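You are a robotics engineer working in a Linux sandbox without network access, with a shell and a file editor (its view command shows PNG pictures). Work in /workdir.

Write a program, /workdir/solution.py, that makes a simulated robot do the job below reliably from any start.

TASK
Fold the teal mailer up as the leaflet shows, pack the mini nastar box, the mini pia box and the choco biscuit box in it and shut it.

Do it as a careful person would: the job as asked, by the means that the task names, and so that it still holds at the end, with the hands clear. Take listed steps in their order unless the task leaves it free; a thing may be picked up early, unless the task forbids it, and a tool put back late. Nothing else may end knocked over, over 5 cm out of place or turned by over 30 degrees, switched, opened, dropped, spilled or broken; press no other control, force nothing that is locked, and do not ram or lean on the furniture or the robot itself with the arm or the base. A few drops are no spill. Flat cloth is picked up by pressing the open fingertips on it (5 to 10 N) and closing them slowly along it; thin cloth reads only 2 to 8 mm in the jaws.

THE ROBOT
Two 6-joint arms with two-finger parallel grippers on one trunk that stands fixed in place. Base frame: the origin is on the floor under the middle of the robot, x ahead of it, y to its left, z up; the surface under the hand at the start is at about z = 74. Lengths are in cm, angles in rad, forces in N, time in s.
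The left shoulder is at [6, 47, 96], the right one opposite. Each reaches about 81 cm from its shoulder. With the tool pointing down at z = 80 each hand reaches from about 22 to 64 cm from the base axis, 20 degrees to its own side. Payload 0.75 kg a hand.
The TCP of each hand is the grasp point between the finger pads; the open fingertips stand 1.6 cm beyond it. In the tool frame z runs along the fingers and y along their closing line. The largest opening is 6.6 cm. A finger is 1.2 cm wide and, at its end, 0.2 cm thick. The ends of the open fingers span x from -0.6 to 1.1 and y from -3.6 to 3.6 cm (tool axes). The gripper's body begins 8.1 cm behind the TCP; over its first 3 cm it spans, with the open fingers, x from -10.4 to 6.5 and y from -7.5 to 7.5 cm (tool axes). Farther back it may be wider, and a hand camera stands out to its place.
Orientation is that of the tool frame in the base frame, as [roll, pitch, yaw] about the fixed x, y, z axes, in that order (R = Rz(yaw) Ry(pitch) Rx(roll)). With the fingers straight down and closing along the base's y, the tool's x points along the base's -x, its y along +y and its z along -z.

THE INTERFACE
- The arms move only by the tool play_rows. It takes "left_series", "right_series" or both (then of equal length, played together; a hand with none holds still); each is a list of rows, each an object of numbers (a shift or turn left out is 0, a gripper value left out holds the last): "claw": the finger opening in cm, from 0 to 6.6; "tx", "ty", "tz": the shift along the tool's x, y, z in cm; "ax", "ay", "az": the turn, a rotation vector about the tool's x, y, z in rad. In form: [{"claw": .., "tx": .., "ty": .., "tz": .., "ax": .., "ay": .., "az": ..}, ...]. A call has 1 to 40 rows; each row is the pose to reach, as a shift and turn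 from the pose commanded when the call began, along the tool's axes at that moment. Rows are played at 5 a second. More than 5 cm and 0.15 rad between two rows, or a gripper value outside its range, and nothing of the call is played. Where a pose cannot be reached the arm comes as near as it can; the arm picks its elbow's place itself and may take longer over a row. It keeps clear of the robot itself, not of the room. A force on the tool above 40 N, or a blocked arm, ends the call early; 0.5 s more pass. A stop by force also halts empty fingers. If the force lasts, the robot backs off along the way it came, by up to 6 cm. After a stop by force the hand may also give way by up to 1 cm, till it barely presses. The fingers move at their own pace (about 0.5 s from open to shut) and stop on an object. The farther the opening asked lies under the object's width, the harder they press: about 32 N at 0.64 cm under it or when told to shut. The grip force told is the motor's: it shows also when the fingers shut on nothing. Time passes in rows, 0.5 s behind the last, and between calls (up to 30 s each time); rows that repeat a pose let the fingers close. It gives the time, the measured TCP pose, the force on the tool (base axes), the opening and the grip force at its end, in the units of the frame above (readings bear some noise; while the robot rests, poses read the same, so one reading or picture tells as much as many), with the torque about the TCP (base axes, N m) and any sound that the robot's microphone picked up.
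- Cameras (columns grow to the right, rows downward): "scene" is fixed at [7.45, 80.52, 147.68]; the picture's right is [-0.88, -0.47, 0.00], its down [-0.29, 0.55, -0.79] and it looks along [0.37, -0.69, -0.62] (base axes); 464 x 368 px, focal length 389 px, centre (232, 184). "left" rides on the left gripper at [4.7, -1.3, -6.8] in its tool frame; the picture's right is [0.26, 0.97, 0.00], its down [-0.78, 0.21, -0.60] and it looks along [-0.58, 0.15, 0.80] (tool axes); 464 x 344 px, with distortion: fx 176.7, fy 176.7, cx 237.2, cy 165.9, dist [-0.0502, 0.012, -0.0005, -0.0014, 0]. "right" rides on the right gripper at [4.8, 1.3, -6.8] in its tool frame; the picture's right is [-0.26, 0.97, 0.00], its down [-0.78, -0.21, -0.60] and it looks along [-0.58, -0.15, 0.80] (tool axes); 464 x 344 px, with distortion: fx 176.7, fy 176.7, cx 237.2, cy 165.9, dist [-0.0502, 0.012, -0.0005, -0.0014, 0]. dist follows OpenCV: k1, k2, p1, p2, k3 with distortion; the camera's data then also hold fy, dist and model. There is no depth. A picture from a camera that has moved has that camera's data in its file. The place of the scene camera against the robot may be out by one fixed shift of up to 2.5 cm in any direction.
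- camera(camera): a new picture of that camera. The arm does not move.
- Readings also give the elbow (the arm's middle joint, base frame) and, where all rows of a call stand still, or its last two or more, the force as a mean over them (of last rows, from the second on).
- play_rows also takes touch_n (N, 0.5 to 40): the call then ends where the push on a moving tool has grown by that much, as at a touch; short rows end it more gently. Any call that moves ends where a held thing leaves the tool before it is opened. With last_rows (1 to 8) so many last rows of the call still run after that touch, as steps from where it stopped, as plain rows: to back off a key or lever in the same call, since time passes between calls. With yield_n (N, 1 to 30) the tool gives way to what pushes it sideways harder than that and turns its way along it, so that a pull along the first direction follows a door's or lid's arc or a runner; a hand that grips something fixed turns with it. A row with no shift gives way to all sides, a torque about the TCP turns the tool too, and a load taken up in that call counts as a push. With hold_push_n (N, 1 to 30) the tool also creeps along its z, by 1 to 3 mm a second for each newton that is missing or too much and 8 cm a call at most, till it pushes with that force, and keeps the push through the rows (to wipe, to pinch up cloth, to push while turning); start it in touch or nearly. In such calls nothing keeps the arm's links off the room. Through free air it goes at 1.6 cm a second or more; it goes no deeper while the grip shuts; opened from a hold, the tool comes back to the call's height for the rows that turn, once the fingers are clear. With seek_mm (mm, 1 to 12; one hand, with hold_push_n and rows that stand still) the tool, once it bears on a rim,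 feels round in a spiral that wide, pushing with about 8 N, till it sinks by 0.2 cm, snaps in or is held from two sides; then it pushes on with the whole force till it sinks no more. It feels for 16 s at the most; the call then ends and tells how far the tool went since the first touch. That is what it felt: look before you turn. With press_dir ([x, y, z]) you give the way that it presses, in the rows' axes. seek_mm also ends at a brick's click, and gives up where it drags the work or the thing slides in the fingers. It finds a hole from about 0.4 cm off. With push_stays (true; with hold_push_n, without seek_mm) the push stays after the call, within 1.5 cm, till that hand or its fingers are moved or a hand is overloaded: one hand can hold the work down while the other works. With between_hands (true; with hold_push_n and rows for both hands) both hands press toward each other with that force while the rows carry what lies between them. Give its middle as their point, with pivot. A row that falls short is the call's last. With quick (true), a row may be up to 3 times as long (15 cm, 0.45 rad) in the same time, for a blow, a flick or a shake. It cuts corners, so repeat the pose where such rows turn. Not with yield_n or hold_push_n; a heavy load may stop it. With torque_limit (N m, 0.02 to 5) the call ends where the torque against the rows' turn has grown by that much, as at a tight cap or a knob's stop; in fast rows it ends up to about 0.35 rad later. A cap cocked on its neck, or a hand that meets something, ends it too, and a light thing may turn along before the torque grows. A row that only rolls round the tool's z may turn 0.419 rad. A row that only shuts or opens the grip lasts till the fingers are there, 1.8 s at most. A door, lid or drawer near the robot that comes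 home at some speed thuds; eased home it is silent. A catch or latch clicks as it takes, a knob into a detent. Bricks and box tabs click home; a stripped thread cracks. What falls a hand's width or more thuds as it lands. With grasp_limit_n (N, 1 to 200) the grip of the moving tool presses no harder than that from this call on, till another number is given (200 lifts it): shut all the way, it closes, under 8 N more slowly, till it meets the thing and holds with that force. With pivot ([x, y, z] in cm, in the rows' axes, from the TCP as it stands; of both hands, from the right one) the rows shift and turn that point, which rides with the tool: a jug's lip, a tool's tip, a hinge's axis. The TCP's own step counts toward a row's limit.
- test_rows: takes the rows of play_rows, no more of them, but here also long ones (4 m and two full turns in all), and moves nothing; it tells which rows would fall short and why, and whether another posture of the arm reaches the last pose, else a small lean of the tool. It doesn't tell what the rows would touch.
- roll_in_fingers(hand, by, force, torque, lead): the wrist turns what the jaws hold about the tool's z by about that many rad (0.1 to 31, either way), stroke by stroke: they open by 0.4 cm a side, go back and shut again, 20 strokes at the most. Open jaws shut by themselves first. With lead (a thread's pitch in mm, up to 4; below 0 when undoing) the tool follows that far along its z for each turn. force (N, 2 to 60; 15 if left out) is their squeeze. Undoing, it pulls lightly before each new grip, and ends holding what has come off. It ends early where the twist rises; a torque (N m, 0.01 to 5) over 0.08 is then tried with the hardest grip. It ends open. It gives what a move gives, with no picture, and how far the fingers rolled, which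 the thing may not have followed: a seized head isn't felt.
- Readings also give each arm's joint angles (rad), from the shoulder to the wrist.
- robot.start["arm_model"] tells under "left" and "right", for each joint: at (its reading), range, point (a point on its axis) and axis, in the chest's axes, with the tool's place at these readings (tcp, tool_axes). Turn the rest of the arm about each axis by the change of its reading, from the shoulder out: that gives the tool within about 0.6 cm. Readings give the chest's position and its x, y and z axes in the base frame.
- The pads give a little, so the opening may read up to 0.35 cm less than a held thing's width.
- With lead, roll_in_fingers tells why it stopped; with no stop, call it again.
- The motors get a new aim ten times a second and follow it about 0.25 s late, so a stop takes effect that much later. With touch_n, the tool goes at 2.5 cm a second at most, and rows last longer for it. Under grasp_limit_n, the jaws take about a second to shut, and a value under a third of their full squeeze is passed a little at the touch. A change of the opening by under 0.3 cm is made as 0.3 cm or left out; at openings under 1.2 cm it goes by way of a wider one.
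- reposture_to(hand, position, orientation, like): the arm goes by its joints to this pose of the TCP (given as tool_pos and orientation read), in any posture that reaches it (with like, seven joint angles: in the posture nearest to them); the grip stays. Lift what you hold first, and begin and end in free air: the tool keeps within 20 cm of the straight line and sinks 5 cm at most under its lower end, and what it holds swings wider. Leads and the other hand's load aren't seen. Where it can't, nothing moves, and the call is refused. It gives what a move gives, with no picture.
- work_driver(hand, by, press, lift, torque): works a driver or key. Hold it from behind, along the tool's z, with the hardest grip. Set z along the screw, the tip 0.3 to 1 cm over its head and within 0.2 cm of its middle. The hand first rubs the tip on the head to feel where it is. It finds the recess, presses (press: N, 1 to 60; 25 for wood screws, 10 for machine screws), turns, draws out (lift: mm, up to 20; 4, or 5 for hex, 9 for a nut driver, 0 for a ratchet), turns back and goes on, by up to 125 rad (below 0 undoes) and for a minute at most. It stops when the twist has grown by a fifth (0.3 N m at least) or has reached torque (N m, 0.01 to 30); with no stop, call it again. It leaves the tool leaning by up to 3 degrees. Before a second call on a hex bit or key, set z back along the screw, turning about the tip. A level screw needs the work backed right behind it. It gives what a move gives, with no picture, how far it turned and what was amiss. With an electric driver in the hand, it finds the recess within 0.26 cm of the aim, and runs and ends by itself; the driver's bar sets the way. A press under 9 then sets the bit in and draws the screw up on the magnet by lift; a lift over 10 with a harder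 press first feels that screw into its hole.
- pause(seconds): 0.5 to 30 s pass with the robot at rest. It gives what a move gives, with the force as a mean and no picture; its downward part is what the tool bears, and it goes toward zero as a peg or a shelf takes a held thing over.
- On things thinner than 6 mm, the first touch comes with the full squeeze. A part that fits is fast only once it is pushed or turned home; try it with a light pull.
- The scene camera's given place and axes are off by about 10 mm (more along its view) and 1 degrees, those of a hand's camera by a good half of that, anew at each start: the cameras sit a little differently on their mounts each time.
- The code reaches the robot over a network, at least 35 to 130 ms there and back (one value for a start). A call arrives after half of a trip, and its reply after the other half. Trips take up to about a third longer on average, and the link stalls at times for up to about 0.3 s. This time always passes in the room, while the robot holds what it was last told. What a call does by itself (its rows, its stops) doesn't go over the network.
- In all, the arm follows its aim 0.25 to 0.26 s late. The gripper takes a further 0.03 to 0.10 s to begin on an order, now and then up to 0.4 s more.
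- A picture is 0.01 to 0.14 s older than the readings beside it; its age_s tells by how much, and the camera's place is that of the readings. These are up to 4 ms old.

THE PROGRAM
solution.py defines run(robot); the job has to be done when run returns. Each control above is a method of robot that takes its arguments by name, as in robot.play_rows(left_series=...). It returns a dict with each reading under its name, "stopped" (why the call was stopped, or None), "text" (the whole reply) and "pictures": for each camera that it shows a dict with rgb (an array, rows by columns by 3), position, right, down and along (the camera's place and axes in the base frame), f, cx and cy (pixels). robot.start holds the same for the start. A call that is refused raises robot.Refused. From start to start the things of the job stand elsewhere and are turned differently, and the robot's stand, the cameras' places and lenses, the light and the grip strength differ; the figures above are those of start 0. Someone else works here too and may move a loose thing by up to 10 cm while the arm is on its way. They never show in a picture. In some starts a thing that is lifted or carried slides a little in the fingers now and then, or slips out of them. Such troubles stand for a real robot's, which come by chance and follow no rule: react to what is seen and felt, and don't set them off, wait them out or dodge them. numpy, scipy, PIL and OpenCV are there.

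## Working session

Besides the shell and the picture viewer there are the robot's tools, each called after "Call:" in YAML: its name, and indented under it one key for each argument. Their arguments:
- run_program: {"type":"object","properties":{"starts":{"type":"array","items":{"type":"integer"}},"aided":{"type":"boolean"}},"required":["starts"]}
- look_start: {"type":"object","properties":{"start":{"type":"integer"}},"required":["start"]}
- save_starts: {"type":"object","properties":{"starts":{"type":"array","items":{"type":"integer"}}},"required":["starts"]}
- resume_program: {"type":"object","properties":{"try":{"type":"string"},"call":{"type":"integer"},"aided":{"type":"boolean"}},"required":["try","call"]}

Start 0 reads:
clock: 0.0
left_tool_pos: [34.21, 8.78, 101.57]
left_orientation: [3.121, -0.014, 3.136]
left_force: [-0.2, 0.0, -0.7]
left_moment: [-0.02, -0.04, 0.0]
left_gripper_width: 6.6
left_grasp_force: 0.0
left_joint angles: [0.935, 0.435, 0.0, 1.108, 0.0, 1.623, 0.93]
left_elbow: [16.71, 32.5, 120.68]
right_tool_pos: [43.62, -34.08, 101.34]
right_orientation: [-3.135, -0.019, -3.139]
right_force: [-0.7, -0.3, -1.0]
right_moment: [-0.03, -0.04, -0.03]
right_gripper_width: 6.6
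right_grasp_force: 0.0
right_joint angles: [0.332, 0.15, 0.0, 1.536, 0.0, 1.477, 0.328]
right_elbow: [15.8, -43.6, 124.8]
chest position: [-0.0, 0.01, 95.99]
chest axes: [[1.0, 0.0, 0.0], [0.0, 1.0, 0.0], [0.0, 0.0, 1.0]]
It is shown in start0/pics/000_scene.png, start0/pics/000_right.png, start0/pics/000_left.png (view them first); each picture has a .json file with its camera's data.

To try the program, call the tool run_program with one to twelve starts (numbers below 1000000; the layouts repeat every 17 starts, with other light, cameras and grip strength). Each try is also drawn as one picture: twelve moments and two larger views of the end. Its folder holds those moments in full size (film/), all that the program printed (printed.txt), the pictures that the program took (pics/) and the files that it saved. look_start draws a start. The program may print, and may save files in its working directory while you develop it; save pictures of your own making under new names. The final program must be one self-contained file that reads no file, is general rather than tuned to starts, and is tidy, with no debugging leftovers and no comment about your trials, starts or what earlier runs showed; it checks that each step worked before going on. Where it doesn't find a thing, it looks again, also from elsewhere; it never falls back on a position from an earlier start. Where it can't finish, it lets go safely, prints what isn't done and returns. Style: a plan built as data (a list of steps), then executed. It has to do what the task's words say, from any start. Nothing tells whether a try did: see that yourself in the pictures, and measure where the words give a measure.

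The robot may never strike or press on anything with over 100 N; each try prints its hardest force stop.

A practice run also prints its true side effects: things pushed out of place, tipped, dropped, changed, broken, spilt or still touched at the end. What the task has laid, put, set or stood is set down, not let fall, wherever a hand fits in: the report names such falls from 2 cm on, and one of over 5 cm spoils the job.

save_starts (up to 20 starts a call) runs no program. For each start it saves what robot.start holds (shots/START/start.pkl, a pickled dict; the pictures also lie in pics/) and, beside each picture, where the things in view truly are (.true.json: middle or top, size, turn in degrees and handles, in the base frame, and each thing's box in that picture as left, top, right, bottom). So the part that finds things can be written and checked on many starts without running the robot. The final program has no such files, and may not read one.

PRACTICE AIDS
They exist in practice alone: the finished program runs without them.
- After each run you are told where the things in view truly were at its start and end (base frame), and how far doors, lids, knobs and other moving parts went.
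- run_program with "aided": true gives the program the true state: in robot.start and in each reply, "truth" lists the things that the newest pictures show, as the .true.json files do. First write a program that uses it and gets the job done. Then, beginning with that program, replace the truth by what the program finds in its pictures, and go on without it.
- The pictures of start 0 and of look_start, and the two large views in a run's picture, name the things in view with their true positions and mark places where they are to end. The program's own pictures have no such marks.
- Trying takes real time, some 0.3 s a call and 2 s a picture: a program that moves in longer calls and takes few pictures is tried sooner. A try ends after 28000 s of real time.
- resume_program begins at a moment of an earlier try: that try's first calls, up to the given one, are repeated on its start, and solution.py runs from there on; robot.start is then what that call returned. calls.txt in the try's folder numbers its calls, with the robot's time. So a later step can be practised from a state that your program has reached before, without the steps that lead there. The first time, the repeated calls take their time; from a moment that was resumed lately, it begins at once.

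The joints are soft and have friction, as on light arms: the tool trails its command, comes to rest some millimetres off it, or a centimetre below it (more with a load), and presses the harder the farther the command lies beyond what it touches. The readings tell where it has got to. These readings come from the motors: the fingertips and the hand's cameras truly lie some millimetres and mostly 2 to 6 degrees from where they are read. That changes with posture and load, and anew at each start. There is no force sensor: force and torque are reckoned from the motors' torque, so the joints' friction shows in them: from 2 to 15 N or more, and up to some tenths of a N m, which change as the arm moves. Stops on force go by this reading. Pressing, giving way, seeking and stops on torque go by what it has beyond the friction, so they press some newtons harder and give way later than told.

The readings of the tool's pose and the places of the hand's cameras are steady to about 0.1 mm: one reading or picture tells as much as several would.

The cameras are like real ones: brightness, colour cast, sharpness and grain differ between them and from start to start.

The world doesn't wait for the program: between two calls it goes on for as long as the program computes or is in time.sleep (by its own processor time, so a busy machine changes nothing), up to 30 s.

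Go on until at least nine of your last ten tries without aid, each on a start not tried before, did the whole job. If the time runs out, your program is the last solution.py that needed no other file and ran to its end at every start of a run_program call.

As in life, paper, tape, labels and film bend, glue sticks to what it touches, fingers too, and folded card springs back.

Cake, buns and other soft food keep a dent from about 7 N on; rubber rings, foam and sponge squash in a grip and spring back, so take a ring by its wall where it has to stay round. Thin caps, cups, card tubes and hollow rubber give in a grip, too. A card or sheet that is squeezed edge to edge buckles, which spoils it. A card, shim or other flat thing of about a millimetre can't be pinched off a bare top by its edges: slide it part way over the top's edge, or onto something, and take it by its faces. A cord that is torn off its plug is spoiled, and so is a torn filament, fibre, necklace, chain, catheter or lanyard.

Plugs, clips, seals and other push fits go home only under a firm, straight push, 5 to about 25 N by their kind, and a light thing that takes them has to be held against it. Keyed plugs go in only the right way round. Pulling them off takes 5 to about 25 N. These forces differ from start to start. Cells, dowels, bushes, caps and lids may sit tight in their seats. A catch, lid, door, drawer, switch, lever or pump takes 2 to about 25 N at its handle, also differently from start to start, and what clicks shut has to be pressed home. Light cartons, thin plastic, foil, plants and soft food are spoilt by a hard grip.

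View /workdir/start0/pics/000_scene.png

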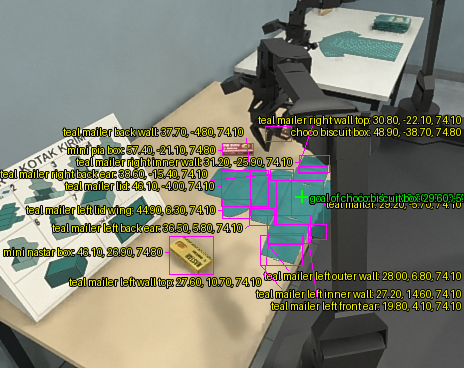

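View /workdir/start0/pics/000_right.png

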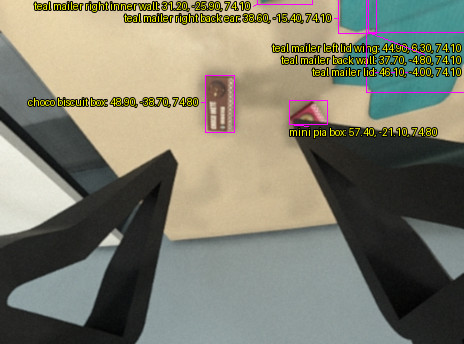

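View /workdir/start0/pics/000_left.png

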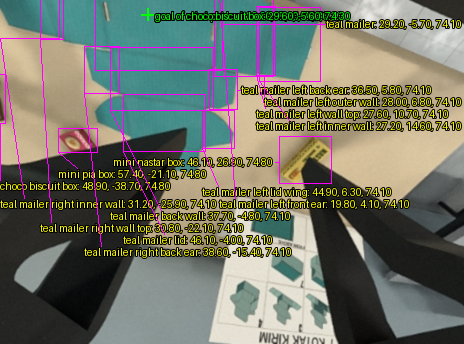

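```bash
cd /workdir; find . -type f | head -50; for f in start0/pics/*.json; do echo $f; cat $f; echo; done; nproc; free -g; python3 -c "import cv2, scipy, numpy; print(cv2.__version__, scipy.__version__, numpy.__version__)"; pip list 2>/dev/null
```

```text
./start0/pics/000_scene.png
./start0/pics/000_left.json
./start0/pics/000_left.png
./start0/pics/000_scene.json
./start0/pics/000_right.png
./start0/pics/000_right.json
start0/pics/000_left.json
{"position": [29.54, 7.21, 108.31], "right": [-0.2511, 0.9676, 0.0242], "down": [0.7843, 0.1886, 0.5911], "along": [0.5674, 0.1675, -0.8063], "f": 176.7, "cx": 237.2, "cy": 165.9, "fy": 176.7, "dist": [-0.0502, 0.012, -0.0005, -0.0014, 0], "model": "radial", "age_s": 0.089}
start0/pics/000_right.json
{"position": [39.03, -32.79, 108.24], "right": [0.255, 0.9668, -0.0097], "down": [0.7866, -0.2017, 0.5835], "along": [0.5623, -0.1565, -0.812], "f": 176.7, "cx": 237.2, "cy": 165.9, "fy": 176.7, "dist": [-0.0502, 0.012, -0.0005, -0.0014, 0], "model": "radial", "age_s": 0.119}
start0/pics/000_scene.json
{"position": [7.45, 80.52, 147.68], "right": [-0.8838, -0.4679, 0.0], "down": [-0.2892, 0.5463, -0.7861], "along": [0.3678, -0.6947, -0.6181], "f": 389.3, "cx": 232.0, "cy": 184.0, "age_s": 0.105}
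2
               total        used        free      shared  buff/cache   available
Mem:               3           0           3           0           0           3
Swap:              0           0           0
4.12.0 1.16.1 2.3.5
```

Call:
save_starts:
  starts: [0,1,2,3,4,5,6,7,8,9,10,11,12,13,14,15,16]

```text
shots/0: start.pkl, pics/000_scene.true.json, pics/000_right.true.json, pics/000_left.true.json
shots/1: start.pkl, pics/000_scene.true.json, pics/000_right.true.json, pics/000_left.true.json
shots/2: start.pkl, pics/000_scene.true.json, pics/000_right.true.json, pics/000_left.true.json
shots/3: start.pkl, pics/000_scene.true.json, pics/000_right.true.json, pics/000_left.true.json
shots/4: start.pkl, pics/000_scene.true.json, pics/000_right.true.json, pics/000_left.true.json
shots/5: start.pkl, pics/000_scene.true.json, pics/000_right.true.json, pics/000_left.true.json
shots/6: start.pkl, pics/000_scene.true.json, pics/000_right.true.json, pics/000_left.true.json
shots/7: start.pkl, pics/000_scene.true.json, pics/000_right.true.json, pics/000_left.true.json
shots/8: start.pkl, pics/000_scene.true.json, pics/000_right.true.json, pics/000_left.true.json
shots/9: start.pkl, pics/000_scene.true.json, pics/000_right.true.json, pics/000_left.true.json
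shots/10: start.pkl, pics/000_scene.true.json, pics/000_right.true.json, pics/000_left.true.json
shots/11: start.pkl, pics/000_scene.true.json, pics/000_right.true.json, pics/000_left.true.json
shots/12: start.pkl, pics/000_scene.true.json, pics/000_right.true.json, pics/000_left.true.json
shots/13: start.pkl, pics/000_scene.true.json, pics/000_right.true.json, pics/000_left.true.json
shots/14: start.pkl, pics/000_scene.true.json, pics/000_right.true.json, pics/000_left.true.json
shots/15: start.pkl, pics/000_scene.true.json, pics/000_right.true.json, pics/000_left.true.json
shots/16: start.pkl, pics/000_scene.true.json, pics/000_right.true.json, pics/000_left.true.json
```

```bash
cd /workdir; ls shots/0 shots/0/pics; cat shots/0/pics/000_scene.true.json; echo; python3 -c "
import pickle
s=pickle.load(open('shots/0/start.pkl','rb'))
for k,v in s.items():
    if k=='pictures':
        for c,p in v.items(): print(c,{a:(b if a!='rgb' else b.shape) for a,b in p.items()})
    else: print(k,v)
"
```

```text
shots/0:
pics
start.pkl

shots/0/pics:
000_left.json
000_left.png
000_left.true.json
000_right.json
000_right.png
000_right.true.json
000_scene.json
000_scene.png
000_scene.true.json
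{"time_s": 0.0, "things": [{"name": "teal mailer", "centre": [29.2, -5.7, 74.1], "size": [17.6, 9.8, 0.3], "yaw": -84.0, "tilt": 0, "foot_top_z": [74.0, 74.3], "box": [276, 180, 323, 224]}, {"name": "mini nastar box", "centre": [46.1, 26.9, 74.8], "size": [11.0, 5.0, 1.6], "yaw": -18.0, "tilt": 0, "foot_top_z": [74.0, 75.6], "box": [169, 236, 213, 274]}, {"name": "teal mailer inside", "top": [29.6, -5.6, 74.3], "size": [13.2, 7.1], "yaw": -84.0}, {"name": "mini pia box", "centre": [57.4, -21.1, 74.8], "size": [10.5, 5.2, 1.6], "yaw": -151.0, "tilt": 0, "foot_top_z": [74.0, 75.6], "box": [222, 143, 253, 155]}, {"name": "choco biscuit box", "centre": [48.9, -38.7, 74.8], "size": [10.0, 4.8, 1.6], "yaw": 165.0, "tilt": 0, "foot_top_z": [74.0, 75.6], "box": [265, 126, 291, 141]}, {"name": "teal mailer left back ear", "centre": [36.5, 5.8, 74.1], "handles": [[36.0, 7.3, 74.1]], "moves": "turns", "axis": [1.0, 0.1, 0.0], "pivot": [36.9, 3.6, 74.1], "now": 0.0, "shut_open": [90.0, 0.0], "box": [249, 208, 274, 225]}, {"name": "teal mailer left outer wall", "centre": [28.0, 6.8, 74.1], "moves": "turns", "axis": [1.0, 0.1, 0.0], "pivot": [28.3, 3.1, 74.1], "now": -0.0, "shut_open": [90.0, 0.0], "box": [267, 215, 310, 243]}, {"name": "teal mailer left wall top", "centre": [27.6, 10.7, 74.1], "moves": "turns", "axis": [1.0, 0.1, 0.0], "pivot": [27.6, 10.4, 74.1], "now": 0.0, "shut_open": [90.0, 0.0], "box": [268, 233, 303, 244]}, {"name": "teal mailer left inner wall", "centre": [27.2, 14.6, 74.1], "handles": [[26.9, 17.4, 74.1]], "moves": "turns", "axis": [1.0, 0.1, 0.0], "pivot": [27.5, 11.1, 74.1], "now": 0.0, "shut_open": [90.0, 0.0], "box": [260, 235, 302, 265]}, {"name": "teal mailer left lid wing", "centre": [44.9, 6.3, 74.1], "handles": [[45.4, 9.3, 74.1]], "moves": "turns",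 "axis": [1.0, 0.1, 0.0], "pivot": [45.1, 3.7, 74.1], "now": 0.0, "shut_open": [90.0, 0.0], "box": [222, 199, 251, 218]}, {"name": "teal mailer right inner wall", "centre": [31.2, -25.9, 74.1], "handles": [[31.5, -28.8, 74.1]], "moves": "turns", "axis": [-1.0, -0.1, 0.0], "pivot": [30.9, -22.4, 74.1], "now": 0.0, "shut_open": [90.0, 0.0], "box": [299, 155, 329, 172]}, {"name": "teal mailer back wall", "centre": [37.7, -4.8, 74.1], "moves": "turns", "axis": [0.1, -1.0, 0.0], "pivot": [34.1, -5.2, 74.1], "now": -0.0, "shut_open": [90.0, 0.0], "box": [250, 175, 291, 215]}, {"name": "teal mailer left front ear", "centre": [19.8, 4.1, 74.1], "handles": [[20.0, 5.7, 74.1]], "moves": "turns", "axis": [1.0, 0.1, 0.0], "pivot": [19.8, 1.9, 74.1], "now": -0.0, "shut_open": [90.0, 0.0], "box": [308, 224, 326, 239]}, {"name": "teal mailer right wall top", "centre": [30.8, -22.1, 74.1], "moves": "turns", "axis": [-1.0, -0.1, 0.0], "pivot": [30.8, -21.7, 74.1], "now": 0.0, "shut_open": [90.0, 0.0], "box": [298, 166, 327, 173]}, {"name": "teal mailer lid", "centre": [46.1, -4.0, 74.1], "moves": "turns", "axis": [0.1, -1.0, 0.0], "pivot": [41.3, -4.5, 74.1], "now": -0.0, "shut_open": [90.0, 0.0], "box": [221, 170, 268, 206]}, {"name": "teal mailer right back ear", "centre": [38.6, -15.4, 74.1], "handles": [[38.4, -17.0, 74.1]], "moves": "turns", "axis": [-1.0, -0.1, 0.0], "pivot": [38.6, -13.3, 74.1], "now": 0.0, "shut_open": [90.0, 0.0], "box": [270, 169, 293, 180]}]}
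stopped None
text clock: 0.0
left_tool_pos: [34.21, 8.78, 101.57]
left_orientation: [3.121, -0.014, 3.136]
left_force: [-0.2, 0.0, -0.7]
left_moment: [-0.02, -0.04, 0.0]
left_gripper_width: 6.6
left_grasp_force: 0.0
left_joint angles: [0.935, 0.435, 0.0, 1.108, 0.0, 1.623, 0.93]
left_elbow: [16.71, 32.5, 120.68]
right_tool_pos: [43.62, -34.08, 101.34]
right_orientation: [-3.135, -0.019, -3.139]
right_force: [-0.7, -0.3, -1.0]
right_moment: [-0.03, -0.04, -0.03]
right_gripper_width: 6.6
right_grasp_force: 0.0
right_joint angles: [0.332, 0.15, 0.0, 1.536, 0.0, 1.477, 0.328]
right_elbow: [15.8, -43.6, 124.8]
chest position: [-0.0, 0.01, 95.99]
chest axes: [[1.0, 0.0, 0.0], [0.0, 1.0, 0.0], [0.0, 0.0, 1.0]]
clock 0.0
left_tool_pos [34.21, 8.78, 101.57]
left_orientation [3.121, -0.014, 3.136]
left_force [-0.2, 0.0, -0.7]
left_moment [-0.02, -0.04, 0.0]
left_gripper_width 6.6
left_grasp_force 0.0
left_joint angles [0.935, 0.435, 0.0, 1.108, 0.0, 1.623, 0.93]
left_elbow [16.71, 32.5, 120.68]
right_tool_pos [43.62, -34.08, 101.34]
right_orientation [-3.135, -0.019, -3.139]
right_force [-0.7, -0.3, -1.0]
right_moment [-0.03, -0.04, -0.03]
right_gripper_width 6.6
right_grasp_force 0.0
right_joint angles [0.332, 0.15, 0.0, 1.536, 0.0, 1.477, 0.328]
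right_elbow [15.8, -43.6, 124.8]
chest position [-0.0, 0.01, 95.99]
chest axes [[1.0, 0.0, 0.0], [0.0, 1.0, 0.0], [0.0, 0.0, 1.0]]
scene {'position': array([  7.45,  80.52, 147.68]), 'right': array([-0.8838, -0.4679,  0.    ]), 'down': array([-0.2892,  0.5463, -0.7861]), 'along': array([ 0.3678, -0.6947, -0.6181]), 'f': 389.3, 'cx': 232.0, 'cy': 184.0, 'age_s': 0.105, 'rgb': (368, 464, 3)}
right {'position': array([ 39.03, -32.79, 108.24]), 'right': array([ 0.255 ,  0.9668, -0.0097]), 'down': array([ 0.7866, -0.2017,  0.5835]), 'along': array([ 0.5623, -0.1565, -0.812 ]), 'f': 176.7, 'cx': 237.2, 'cy': 165.9, 'fy': 176.7, 'dist': array([-0.0502,  0.012 , -0.0005, -0.0014,  0.    ]), 'model': 'radial', 'age_s': 0.119, 'rgb': (344, 464, 3)}
left {'position': array([ 29.54,   7.21, 108.31]), 'right': array([-0.2511,  0.9676,  0.0242]), 'down': array([0.7843, 0.1886, 0.5911]), 'along': array([ 0.5674,  0.1675, -0.8063]), 'f': 176.7, 'cx': 237.2, 'cy': 165.9, 'fy': 176.7, 'dist': array([-0.0502,  0.012 , -0.0005, -0.0014,  0.    ]), 'model': 'radial', 'age_s': 0.089, 'rgb': (344, 464, 3)}
arm_model {'left': {'at': [0.93515, 0.43441, 0.0, 1.10881, 0.0, 1.62351, 0.92974], 'range': [[-3.05433, 3.05433], [-1.81514, 1.22173], [0.0, 0.0], [0.03491, 3.10669], [-3.05433, 3.05433], [-1.8326, 2.19911], [-3.05433, 3.05433]], 'point': [[6.0, 47.0, -4.81], [6.0, 47.0, 0.0], [6.0, 47.0, 0.0], [16.7, 32.49, 24.71], [28.57, 16.41, 25.26], [34.51, 8.36, 25.53], [34.35, 8.57, 15.06]], 'axis': [[0.0, 0.0, -1.0], [0.8047, 0.5937, 0.0], [0.0, 0.0, 0.0], [0.8047, 0.5937, 0.0], [-0.5935, 0.8044, -0.0276], [0.8047, 0.5937, 0.0], [0.0149, -0.0202, 0.9997]], 'slides': [False, False, False, False, False, False, False], 'tcp': [34.22, 8.77, 5.57], 'tool_axes': [[-0.9999, 0.0045, 0.0142], [0.0048, 0.9998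, 0.0202], [-0.0141, 0.0202, -0.9997]]}, 'right': {'at': [0.33091, 0.15062, 0.0, 1.53519, 0.0, 1.47725, 0.32899], 'range': [[-3.05433, 3.05433], [-1.81514, 1.22173], [0.0, 0.0], [0.03491, 3.10669], [-3.05433, 3.05433], [-1.8326, 2.19911], [-3.05433, 3.05433]], 'point': [[6.0, -47.0, -4.8], [6.0, -47.0, 0.0], [6.0, -47.0, 0.0], [15.83, -43.62, 28.77], [34.62, -37.17, 26.47], [44.01, -33.94, 25.32], [43.8, -34.01, 14.85]], 'axis': [[0.0, 0.0, 1.0], [-0.3249, 0.9457, 0.0], [0.0, 0.0, 0.0], [-0.3249, 0.9457, 0.0], [0.9395, 0.3228, -0.1147], [-0.3249, 0.9457, -0.0001], [-0.0202, -0.007, -0.9998]], 'slides': [False, False, False, False, False, False, False], 'tcp': [43.62, -34.08, 5.35], 'tool_axes': [[-0.9998, -0.0011, 0.0194], [-0.0012, 1.0, -0.007], [-0.0194, -0.007, -0.9998]]}}
```

```bash
cd /workdir; python3 -c "
import json,glob,pickle
import numpy as np
from PIL import Image
for s in range(17):
    d={}
    for c in ['scene','left','right']:
        for t in json.load(open(f'shots/{s}/pics/000_{c}.true.json'))['things']: d[t['name']]=t
    st=pickle.load(open(f'shots/{s}/start.pkl','rb'))
    print(s, st['left_tool_pos'], st['right_tool_pos'], st['chest position'], st['scene']['position'])
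    for n,t in d.items():
        if 'size' in t: print('   ',n,t.get('centre',t.get('top')),t['size'],t['yaw'])
    if s<3:
        print([n for n in d])
ims=[Image.open(f'shots/{s}/pics/000_scene.png') for s in range(17)]
W=Image.new('RGB',(464*4,368*3))
for i in range(12): W.paste(ims[i],((i%4)*464,(i//4)*368))
W.save('m.png')
im=ims[0].crop((0,130,180,330)).resize((1080,1200),Image.LANCZOS); im.save('leaf.png')
"
```

```text
Traceback (most recent call last):
  File "<string>", line 10, in <module>
    print(s, st['left_tool_pos'], st['right_tool_pos'], st['chest position'], st['scene']['position'])
                                                                              ~~^^^^^^^^^
KeyError: 'scene'
```

View /workdir/m.png

```text
The path /workdir/m.png does not exist. Please provide a valid path.
```

View /workdir/leaf.png

```text
The path /workdir/leaf.png does not exist. Please provide a valid path.
```

```bash
cd /workdir; python3 -c "
import json,glob,pickle
import numpy as np
from PIL import Image
for s in range(17):
    d={}
    for c in ['scene','left','right']:
        for t in json.load(open(f'shots/{s}/pics/000_{c}.true.json'))['things']: d[t['name']]=t
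    st=pickle.load(open(f'shots/{s}/start.pkl','rb'))
    print(s, st['left_tool_pos'], st['right_tool_pos'], st['chest position'], st['pictures']['scene']['position'], st['arm_model']['left']['point'][1])
    for n,t in d.items():
        if 'size' in t: print('   ',n,t.get('centre',t.get('top')),t['size'],t['yaw'])
    if s<3:
        print([n for n in d])
ims=[Image.open(f'shots/{s}/pics/000_scene.png') for s in range(17)]
W=Image.new('RGB',(464*4,368*3))
for i in range(12): W.paste(ims[i],((i%4)*464,(i//4)*368))
W.save('m.png')
im=ims[0].crop((0,130,180,330)).resize((1080,1200),Image.LANCZOS); im.save('leaf.png')
"
```

```text
0 [34.21, 8.78, 101.57] [43.62, -34.08, 101.34] [-0.0, 0.01, 95.99] [  7.45  80.52 147.68] [6.0, 47.0, 0.0]
    teal mailer [29.2, -5.7, 74.1] [17.6, 9.8, 0.3] -84.0
    mini nastar box [46.1, 26.9, 74.8] [11.0, 5.0, 1.6] -18.0
    teal mailer inside [29.6, -5.6, 74.3] [13.2, 7.1] -84.0
    mini pia box [57.4, -21.1, 74.8] [10.5, 5.2, 1.6] -151.0
    choco biscuit box [48.9, -38.7, 74.8] [10.0, 4.8, 1.6] 165.0
['teal mailer', 'mini nastar box', 'teal mailer inside', 'mini pia box', 'choco biscuit box', 'teal mailer left back ear', 'teal mailer left outer wall', 'teal mailer left wall top', 'teal mailer left inner wall', 'teal mailer left lid wing', 'teal mailer right inner wall', 'teal mailer back wall', 'teal mailer left front ear', 'teal mailer right wall top', 'teal mailer lid', 'teal mailer right back ear']
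1 [28.71, 0.04, 94.15] [29.21, -39.25, 97.94] [-0.01, 0.0, 95.99] [ -3.19   8.89 213.66] [6.0, 47.0, 0.0]
    teal mailer [29.9, -17.9, 74.1] [17.6, 9.8, 0.3] -94.0
    mini nastar box [39.7, 12.9, 74.8] [11.0, 5.0, 1.6] -166.0
    teal mailer inside [30.3, -18.0, 74.3] [13.2, 7.1] -94.0
    mini pia box [40.9, -44.5, 74.8] [10.5, 5.2, 1.6] -91.0
    choco biscuit box [63.4, -33.5, 74.8] [10.0, 4.8, 1.6] -118.0
['teal mailer', 'mini nastar box', 'teal mailer inside', 'mini pia box', 'choco biscuit box', 'teal mailer left wall top', 'teal mailer left inner wall', 'teal mailer left outer wall', 'teal mailer left front ear', 'teal mailer left back ear', 'teal mailer right inner wall', 'teal mailer right wall top', 'teal mailer right outer wall', 'teal mailer right back ear', 'teal mailer front wall', 'teal mailer right front ear']
2 [32.43, 14.06, 103.12] [27.17, -9.82, 106.28] [-0.0, 0.01, 95.98] [  3.88  16.78 179.77] [6.0, 47.0, 0.0]
    teal mailer [26.5, 6.2, 74.1] [17.6, 9.8, 0.3] -79.0
    mini nastar box [35.0, 37.6, 74.8] [11.0, 5.0, 1.6] 95.0
    teal mailer inside [26.9, 6.3, 74.3] [13.2, 7.1] -79.0
    mini pia box [22.6, -26.2, 74.8] [10.5, 5.2, 1.6] 85.0
    choco biscuit box [38.1, -22.9, 74.8] [10.0, 4.8, 1.6] -75.0
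['teal mailer', 'mini nastar box', 'teal mailer inside', 'mini pia box', 'choco biscuit box', 'teal mailer left back ear', 'teal mailer back wall', 'teal mailer left outer wall', 'teal mailer left lid wing', 'teal mailer lid', 'teal mailer left wall top', 'teal mailer right wall top', 'teal mailer right outer wall', 'teal mailer right inner wall', 'teal mailer left inner wall', 'teal mailer right front ear']
3 [27.95, 7.42, 106.08] [42.32, -30.5, 101.11] [0.0, -0.0, 96.01] [ 12.01  -2.24 187.38] [6.0, 47.0, 0.0]
    teal mailer [32.1, -5.2, 74.1] [17.6, 9.8, 0.3] -88.0
    mini nastar box [43.9, 25.4, 74.8] [11.0, 5.0, 1.6] 151.0
    teal mailer inside [32.4, -5.2, 74.3] [13.2, 7.1] -88.0
    mini pia box [30.7, -37.6, 74.8] [10.5, 5.2, 1.6] -93.0
    choco biscuit box [44.2, -24.3, 74.8] [10.0, 4.8, 1.6] -71.0
4 [40.15, 11.05, 96.32] [36.6, -19.95, 100.28] [-0.01, -0.0, 96.0] [ 13.51   1.45 171.36] [6.0, 47.0, 0.0]
    teal mailer [32.7, 2.6, 74.1] [17.6, 9.8, 0.3] -127.0
    mini nastar box [36.5, 30.0, 74.8] [11.0, 5.0, 1.6] -133.0
    teal mailer inside [33.0, 2.3, 74.3] [13.2, 7.1] -127.0
    mini pia box [31.4, -29.4, 74.8] [10.5, 5.2, 1.6] 34.0
    choco biscuit box [49.3, -26.2, 74.8] [10.0, 4.8, 1.6] 18.0
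5 [38.24, 16.77, 97.27] [33.02, -12.28, 101.28] [0.01, -0.01, 96.01] [  5.51   9.47 181.9 ] [6.0, 47.0, 0.0]
    teal mailer [34.9, 5.8, 74.1] [17.6, 9.8, 0.3] -82.0
    mini nastar box [22.4, 25.3, 74.8] [11.0, 5.0, 1.6] 104.0
    teal mailer inside [35.2, 5.9, 74.3] [13.2, 7.1] -82.0
    mini pia box [34.4, -26.7, 74.8] [10.5, 5.2, 1.6] 109.0
    choco biscuit box [61.8, -10.9, 74.8] [10.0, 4.8, 1.6] -160.0
6 [32.74, 13.35, 103.56] [32.74, -13.03, 100.78] [-0.01, 0.0, 95.98] [-10.92 -52.44 151.3 ] [6.0, 47.0, 0.0]
    teal mailer [25.8, 6.9, 74.1] [17.6, 9.8, 0.3] -75.0
    mini nastar box [35.3, 44.5, 74.8] [11.0, 5.0, 1.6] 25.0
    teal mailer inside [26.2, 7.0, 74.3] [13.2, 7.1] -75.0
    mini pia box [29.1, -31.8, 74.8] [10.5, 5.2, 1.6] -100.0
    choco biscuit box [44.5, -21.4, 74.8] [10.0, 4.8, 1.6] 137.0
7 [28.74, -1.55, 94.1] [36.81, -42.28, 107.23] [-0.01, -0.0, 96.0] [ -3.69  70.53 138.06] [6.0, 47.0, 0.0]
    teal mailer [34.8, -7.7, 74.1] [17.6, 9.8, 0.3] -125.0
    mini nastar box [36.2, 24.7, 74.8] [11.0, 5.0, 1.6] -43.0
    teal mailer inside [35.2, -7.9, 74.3] [13.2, 7.1] -125.0
    mini pia box [23.2, -38.7, 74.8] [10.5, 5.2, 1.6] 88.0
    choco biscuit box [30.5, -43.7, 74.8] [10.0, 4.8, 1.6] -87.0
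8 [28.78, 1.09, 94.33] [32.94, -31.99, 101.14] [0.0, -0.0, 95.99] [ 25.38  78.3  139.  ] [6.0, 47.0, 0.0]
    teal mailer [41.4, -25.1, 74.1] [17.6, 9.8, 0.3] 18.0
    mini nastar box [47.4, 26.8, 74.8] [11.0, 5.0, 1.6] -14.0
    teal mailer inside [41.3, -24.7, 74.3] [13.2, 7.1] 18.0
    mini pia box [35.8, -47.8, 74.8] [10.5, 5.2, 1.6] -49.0
    choco biscuit box [65.7, -31.0, 74.8] [10.0, 4.8, 1.6] -67.0
9 [27.03, 10.65, 106.42] [32.48, -13.75, 102.03] [-0.01, 0.01, 96.0] [ 20.59  85.77 142.29] [6.0, 47.0, 0.0]
    teal mailer [29.7, 7.7, 74.1] [17.6, 9.8, 0.3] -119.0
    mini nastar box [31.2, 35.2, 74.8] [11.0, 5.0, 1.6] 50.0
    teal mailer inside [30.0, 7.6, 74.3] [13.2, 7.1] -119.0
    mini pia box [54.7, -19.8, 74.8] [10.5, 5.2, 1.6] -30.0
    choco biscuit box [29.5, -32.3, 74.8] [10.0, 4.8, 1.6] -44.0
10 [28.65, -1.84, 94.12] [36.83, -37.44, 98.82] [0.0, 0.0, 96.01] [ 19.05  20.08 181.84] [6.0, 47.0, 0.0]
    teal mailer [40.1, -15.9, 74.1] [17.6, 9.8, 0.3] -116.0
    mini nastar box [29.1, 17.3, 74.8] [11.0, 5.0, 1.6] -6.0
    teal mailer inside [40.5, -16.1, 74.3] [13.2, 7.1] -116.0
    mini pia box [31.8, -48.4, 74.8] [10.5, 5.2, 1.6] -160.0
    choco biscuit box [44.0, -36.9, 74.8] [10.0, 4.8, 1.6] -17.0
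11 [35.15, -0.88, 97.69] [36.11, -37.7, 103.12] [0.01, -0.0, 95.99] [ 10.49  -7.35 181.23] [6.0, 47.0, 0.0]
    teal mailer [34.3, -12.2, 74.1] [17.6, 9.8, 0.3] -89.0
    mini nastar box [23.0, 33.0, 74.8] [11.0, 5.0, 1.6] 139.0
    teal mailer inside [34.7, -12.2, 74.3] [13.2, 7.1] -89.0
    mini pia box [38.1, -44.8, 74.8] [10.5, 5.2, 1.6] -52.0
    choco biscuit box [47.6, -32.3, 74.8] [10.0, 4.8, 1.6] 16.0
12 [34.66, 6.34, 102.49] [37.79, -27.96, 98.67] [-0.01, -0.0, 96.01] [ 23.43   0.75 180.45] [6.0, 47.0, 0.0]
    teal mailer [25.3, -4.9, 74.1] [17.6, 9.8, 0.3] -96.0
    mini nastar box [22.8, 33.2, 74.8] [11.0, 5.0, 1.6] 78.0
    teal mailer inside [25.7, -4.9, 74.3] [13.2, 7.1] -96.0
    mini pia box [33.4, -32.1, 74.8] [10.5, 5.2, 1.6] 169.0
    choco biscuit box [50.4, -26.5, 74.8] [10.0, 4.8, 1.6] -123.0
13 [28.58, -2.59, 94.07] [32.01, -36.38, 102.53] [0.0, -0.01, 95.98] [ 10.35 -12.36 182.74] [6.0, 47.0, 0.0]
    teal mailer [26.4, -14.9, 74.1] [17.6, 9.8, 0.3] -100.0
    mini nastar box [35.5, 30.3, 74.8] [11.0, 5.0, 1.6] 95.0
    teal mailer inside [26.8, -15.0, 74.3] [13.2, 7.1] -100.0
    mini pia box [32.7, -45.2, 74.8] [10.5, 5.2, 1.6] -31.0
    choco biscuit box [45.5, -32.1, 74.8] [10.0, 4.8, 1.6] -122.0
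14 [33.05, 12.51, 101.97] [36.76, -19.77, 103.21] [-0.02, -0.0, 95.99] [ 25.09 -15.11 179.32] [6.0, 47.0, 0.0]
    teal mailer [35.8, 3.4, 74.1] [17.6, 9.8, 0.3] -121.0
    mini nastar box [49.5, 37.0, 74.8] [11.0, 5.0, 1.6] -66.0
    teal mailer inside [36.1, 3.2, 74.3] [13.2, 7.1] -121.0
    mini pia box [38.3, -29.1, 74.8] [10.5, 5.2, 1.6] 3.0
    choco biscuit box [62.2, -21.7, 74.8] [10.0, 4.8, 1.6] 173.0
15 [33.97, 9.56, 97.01] [26.66, -11.14, 106.27] [-0.0, 0.0, 96.0] [ 22.81  25.74 186.61] [6.0, 47.0, 0.0]
    teal mailer [31.6, 2.1, 74.1] [17.6, 9.8, 0.3] -100.0
    mini nastar box [40.4, 35.1, 74.8] [11.0, 5.0, 1.6] -99.0
    teal mailer inside [32.0, 2.0, 74.3] [13.2, 7.1] -100.0
    mini pia box [44.7, -36.5, 74.8] [10.5, 5.2, 1.6] -2.0
    choco biscuit box [40.9, -23.2, 74.8] [10.0, 4.8, 1.6] 68.0
16 [33.83, 10.3, 101.93] [45.47, -27.55, 97.61] [0.0, -0.01, 96.0] [  7.53  21.96 181.2 ] [6.0, 47.0, 0.0]
    teal mailer [35.6, 1.4, 74.1] [17.6, 9.8, 0.3] -67.0
    mini nastar box [38.8, 32.4, 74.8] [11.0, 5.0, 1.6] 78.0
    teal mailer inside [36.0, 1.5, 74.3] [13.2, 7.1] -67.0
    mini pia box [39.6, -28.8, 74.8] [10.5, 5.2, 1.6] 117.0
    choco biscuit box [60.6, -21.9, 74.8] [10.0, 4.8, 1.6] -82.0
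```

View /workdir/m.png

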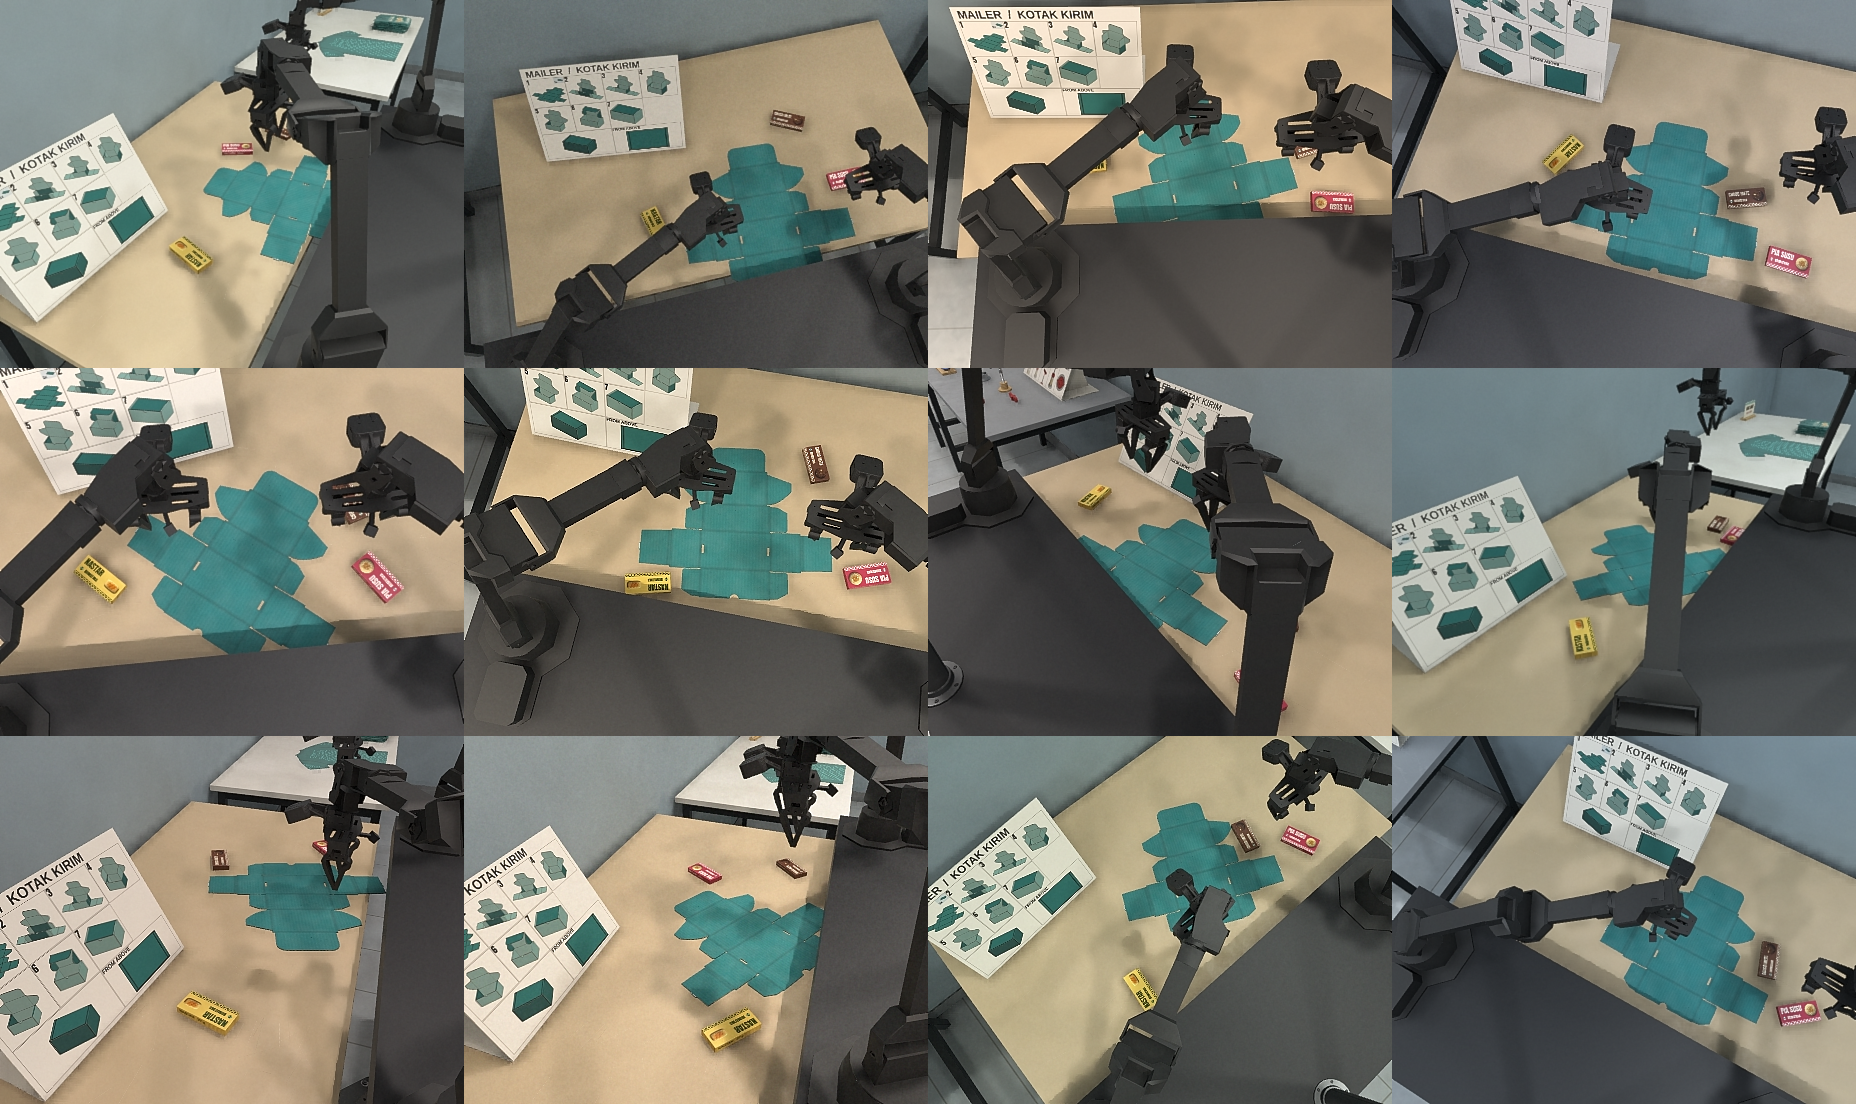

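View /workdir/leaf.png

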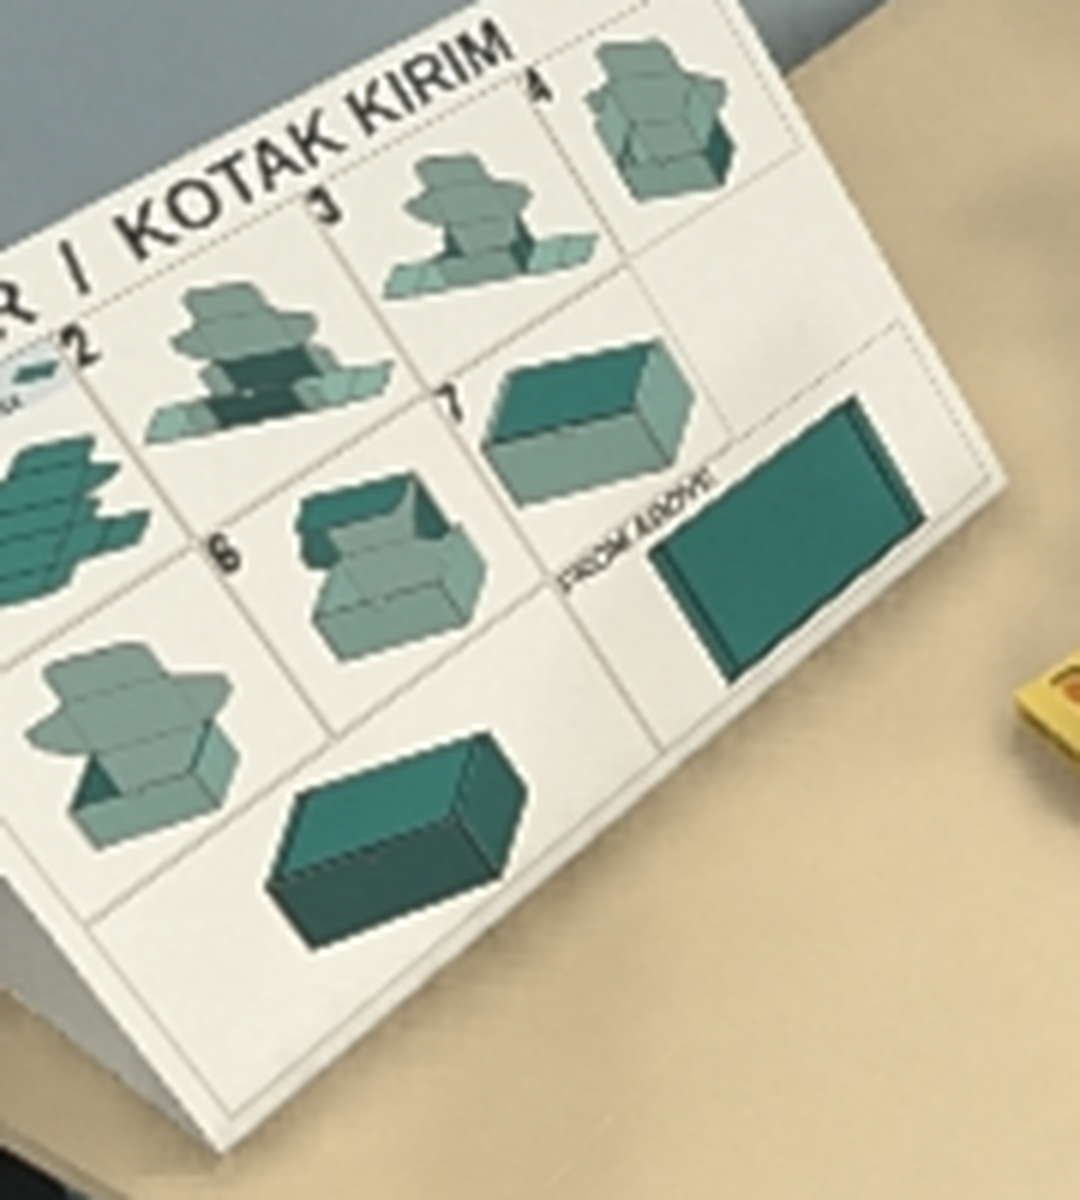

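```bash
cd /workdir; cat > geo.py <<'E'
import json,glob,pickle
import numpy as np
from collections import defaultdict
D=defaultdict(list)
for s in range(17):
    d={}
    for c in ['scene','left','right']:
        for t in json.load(open(f'shots/{s}/pics/000_{c}.true.json'))['things']: d[t['name']]=t
    m=d['teal mailer']; c=np.array(m['centre']); a=np.radians(m['yaw'])
    R=np.array([[np.cos(a),-np.sin(a),0],[np.sin(a),np.cos(a),0],[0,0,1]])
    for n,t in d.items():
        if 'pivot' in t:
            D[n].append(np.r_[R.T@(np.array(t['centre'])-c),R.T@(np.array(t['pivot'])-c),R.T@np.array(t['axis']), R.T@(np.array(t['handles'][0])-c) if 'handles' in t else np.zeros(3), t['shut_open']])
np.set_printoptions(precision=2,suppress=True,linewidth=200)
for n in sorted(D):
    v=np.array(D[n]); print(f'{n[12:]:18s}',len(v),'c',v.mean(0)[:3],'piv',v.mean(0)[3:6],'ax',v.mean(0)[6:9],'h',v.mean(0)[9:12],v.mean(0)[12:], 'sd',v.std(0).max().round(2))
E
python3 geo.py
```

```text
back wall          13 c [0.02 8.58 0.  ] piv [0.  4.9 0. ] ax [ 1. -0.  0.] h [0. 0. 0.] [90.  0.] sd 0.05
front wall         12 c [-0.02 -8.52  0.  ] piv [ 0.01 -4.91  0.  ] ax [-1.  0.  0.] h [0. 0. 0.] [90.  0.] sd 0.06
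left back ear      15 c [-10.65   8.42   0.  ] piv [-8.47  8.63  0.  ] ax [0. 1. 0.] h [-12.18   8.04   0.  ] [90.  0.] sd 0.09
left front ear     14 c [-10.65  -8.39   0.  ] piv [-8.49 -8.62  0.  ] ax [0. 1. 0.] h [-12.19  -8.03   0.  ] [90.  0.] sd 0.08
left inner wall    15 c [-20.39   0.03   0.  ] piv [-16.8    0.01   0.  ] ax [0. 1. 0.] h [-23.21   0.01   0.  ] [90.  0.] sd 0.13
left lid wing      10 c [-10.32  16.83   0.  ] piv [-7.65 16.81  0.  ] ax [0. 1. 0.] h [-13.24  17.67   0.  ] [90.  0.] sd 0.08
left outer wall    17 c [-12.51   0.02   0.  ] piv [-8.84  0.01  0.  ] ax [0. 1. 0.] h [0. 0. 0.] [90.  0.] sd 0.09
left wall top      15 c [-16.49   0.02   0.  ] piv [-16.13   0.01   0.  ] ax [0. 1. 0.] h [0. 0. 0.] [90.  0.] sd 0.11
lid                9 c [ 0.03 16.94  0.  ] piv [ 0.01 12.19  0.  ] ax [ 1. -0.  0.] h [0. 0. 0.] [90.  0.] sd 0.08
right back ear     12 c [10.65  8.37  0.  ] piv [8.5 8.6 0. ] ax [-0. -1.  0.] h [12.22  8.    0.  ] [90.  0.] sd 0.07
right front ear    7 c [10.66 -8.42  0.  ] piv [ 8.48 -8.64  0.  ] ax [-0. -1.  0.] h [12.2  -8.06  0.  ] [90.  0.] sd 0.06
right inner wall   13 c [20.38 -0.    0.  ] piv [16.81 -0.01  0.  ] ax [-0. -1.  0.] h [23.22 -0.    0.  ] [90.  0.] sd 0.11
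right lid wing     8 c [10.35 16.79  0.  ] piv [ 7.7  16.78  0.  ] ax [-0. -1.  0.] h [13.31 17.61  0.  ] [90.  0.] sd 0.12
right outer wall   12 c [12.5  -0.02  0.  ] piv [ 8.83 -0.02  0.  ] ax [-0. -1.  0.] h [0. 0. 0.] [90.  0.] sd 0.06
right wall top     13 c [16.49 -0.02  0.  ] piv [16.11 -0.03  0.  ] ax [-0. -1.  0.] h [0. 0. 0.] [90.  0.] sd 0.08
tuck flap          2 c [-0.05 24.99  0.  ] piv [-0.06 21.66  0.  ] ax [1. 0. 0.] h [-0.06 27.51  0.  ] [90.  0.] sd 0.08
```

Call:
look_start:
  start: 5

```text
clock: 0.0
left_tool_pos: [38.24, 16.77, 97.27]
left_orientation: [3.124, -0.018, 3.14]
left_force: [-0.6, -0.1, -0.2]
left_moment: [-0.03, 0.01, 0.02]
left_gripper_width: 6.61
left_grasp_force: 0.1
left_joint angles: [0.754, 0.323, 0.0, 1.426, 0.0, 1.417, 0.75]
left_elbow: [17.08, 36.6, 122.6]
right_tool_pos: [33.02, -12.28, 101.28]
right_orientation: [-3.122, -0.016, -3.135]
right_force: [-0.9, 0.1, -0.8]
right_moment: [0.0, -0.01, 0.02]
right_gripper_width: 6.61
right_grasp_force: 0.1
right_joint angles: [0.909, 0.298, 0.0, 1.328, 0.002, 1.541, 0.901]
right_elbow: [14.9, -35.51, 122.9]
chest position: [0.01, -0.01, 96.01]
chest axes: [[1.0, 0.0004, 0.0], [-0.0004, 1.0, 0.0], [0.0, 0.0, 1.0]]
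pictures: runs/002_start5/pics/000_scene.png, runs/002_start5/pics/000_right.png, runs/002_start5/pics/000_left.png
```

View /workdir/runs/002_start5/pics/000_scene.png

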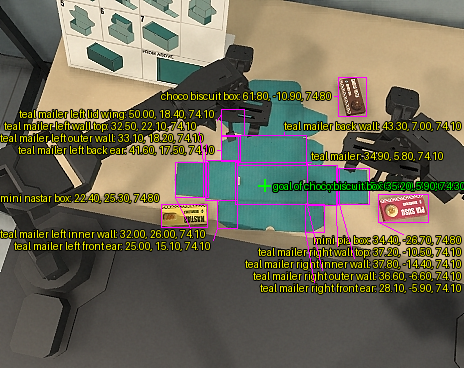

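```bash
cd /workdir; cat > rect.py <<'E'
import json,pickle,sys,cv2
import numpy as np
def project(p,P):
    d=P-np.asarray(p['position']); z=d@np.asarray(p['along']); x=d@np.asarray(p['right'])/z; y=d@np.asarray(p['down'])/z
    if 'dist' in p:
        k1,k2,p1,p2,k3=p['dist']; r=x*x+y*y; g=1+k1*r+k2*r*r+k3*r**3
        x,y=x*g+2*p1*x*y+p2*(r+2*x*x), y*g+p1*(r+2*y*y)+2*p2*x*y
    return np.stack([p['f']*x+p['cx'],p.get('fy',p['f'])*y+p['cy']],-1)
def truth(s):
    d={}
    for c in ['scene','left','right']:
        for t in json.load(open(f'shots/{s}/pics/000_{c}.true.json'))['things']: d[t['name']]=t
    return d
if __name__=='__main__':
    out=[]
    for s in [5,4]:
        st=pickle.load(open(f'shots/{s}/start.pkl','rb')); m=truth(s)['teal mailer']
        c=np.array(m['centre']); a=np.radians(m['yaw'])
        R=np.array([[np.cos(a),-np.sin(a),0],[np.sin(a),np.cos(a),0],[0,0,1]])
        u,v=np.meshgrid(np.arange(-30,30,1/15),np.arange(34,-18,-1/15))
        P=np.stack([u,v,0*u+.15],-1)@R.T+c
        p=st['pictures']['scene']; q=project(p,P).astype(np.float32)
        out.append(cv2.remap(p['rgb'],q[...,0],q[...,1],cv2.INTER_CUBIC))
    cv2.imwrite('r.png',np.hstack(out)[...,::-1])
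E
python3 rect.py
```

```text
(no output)
```

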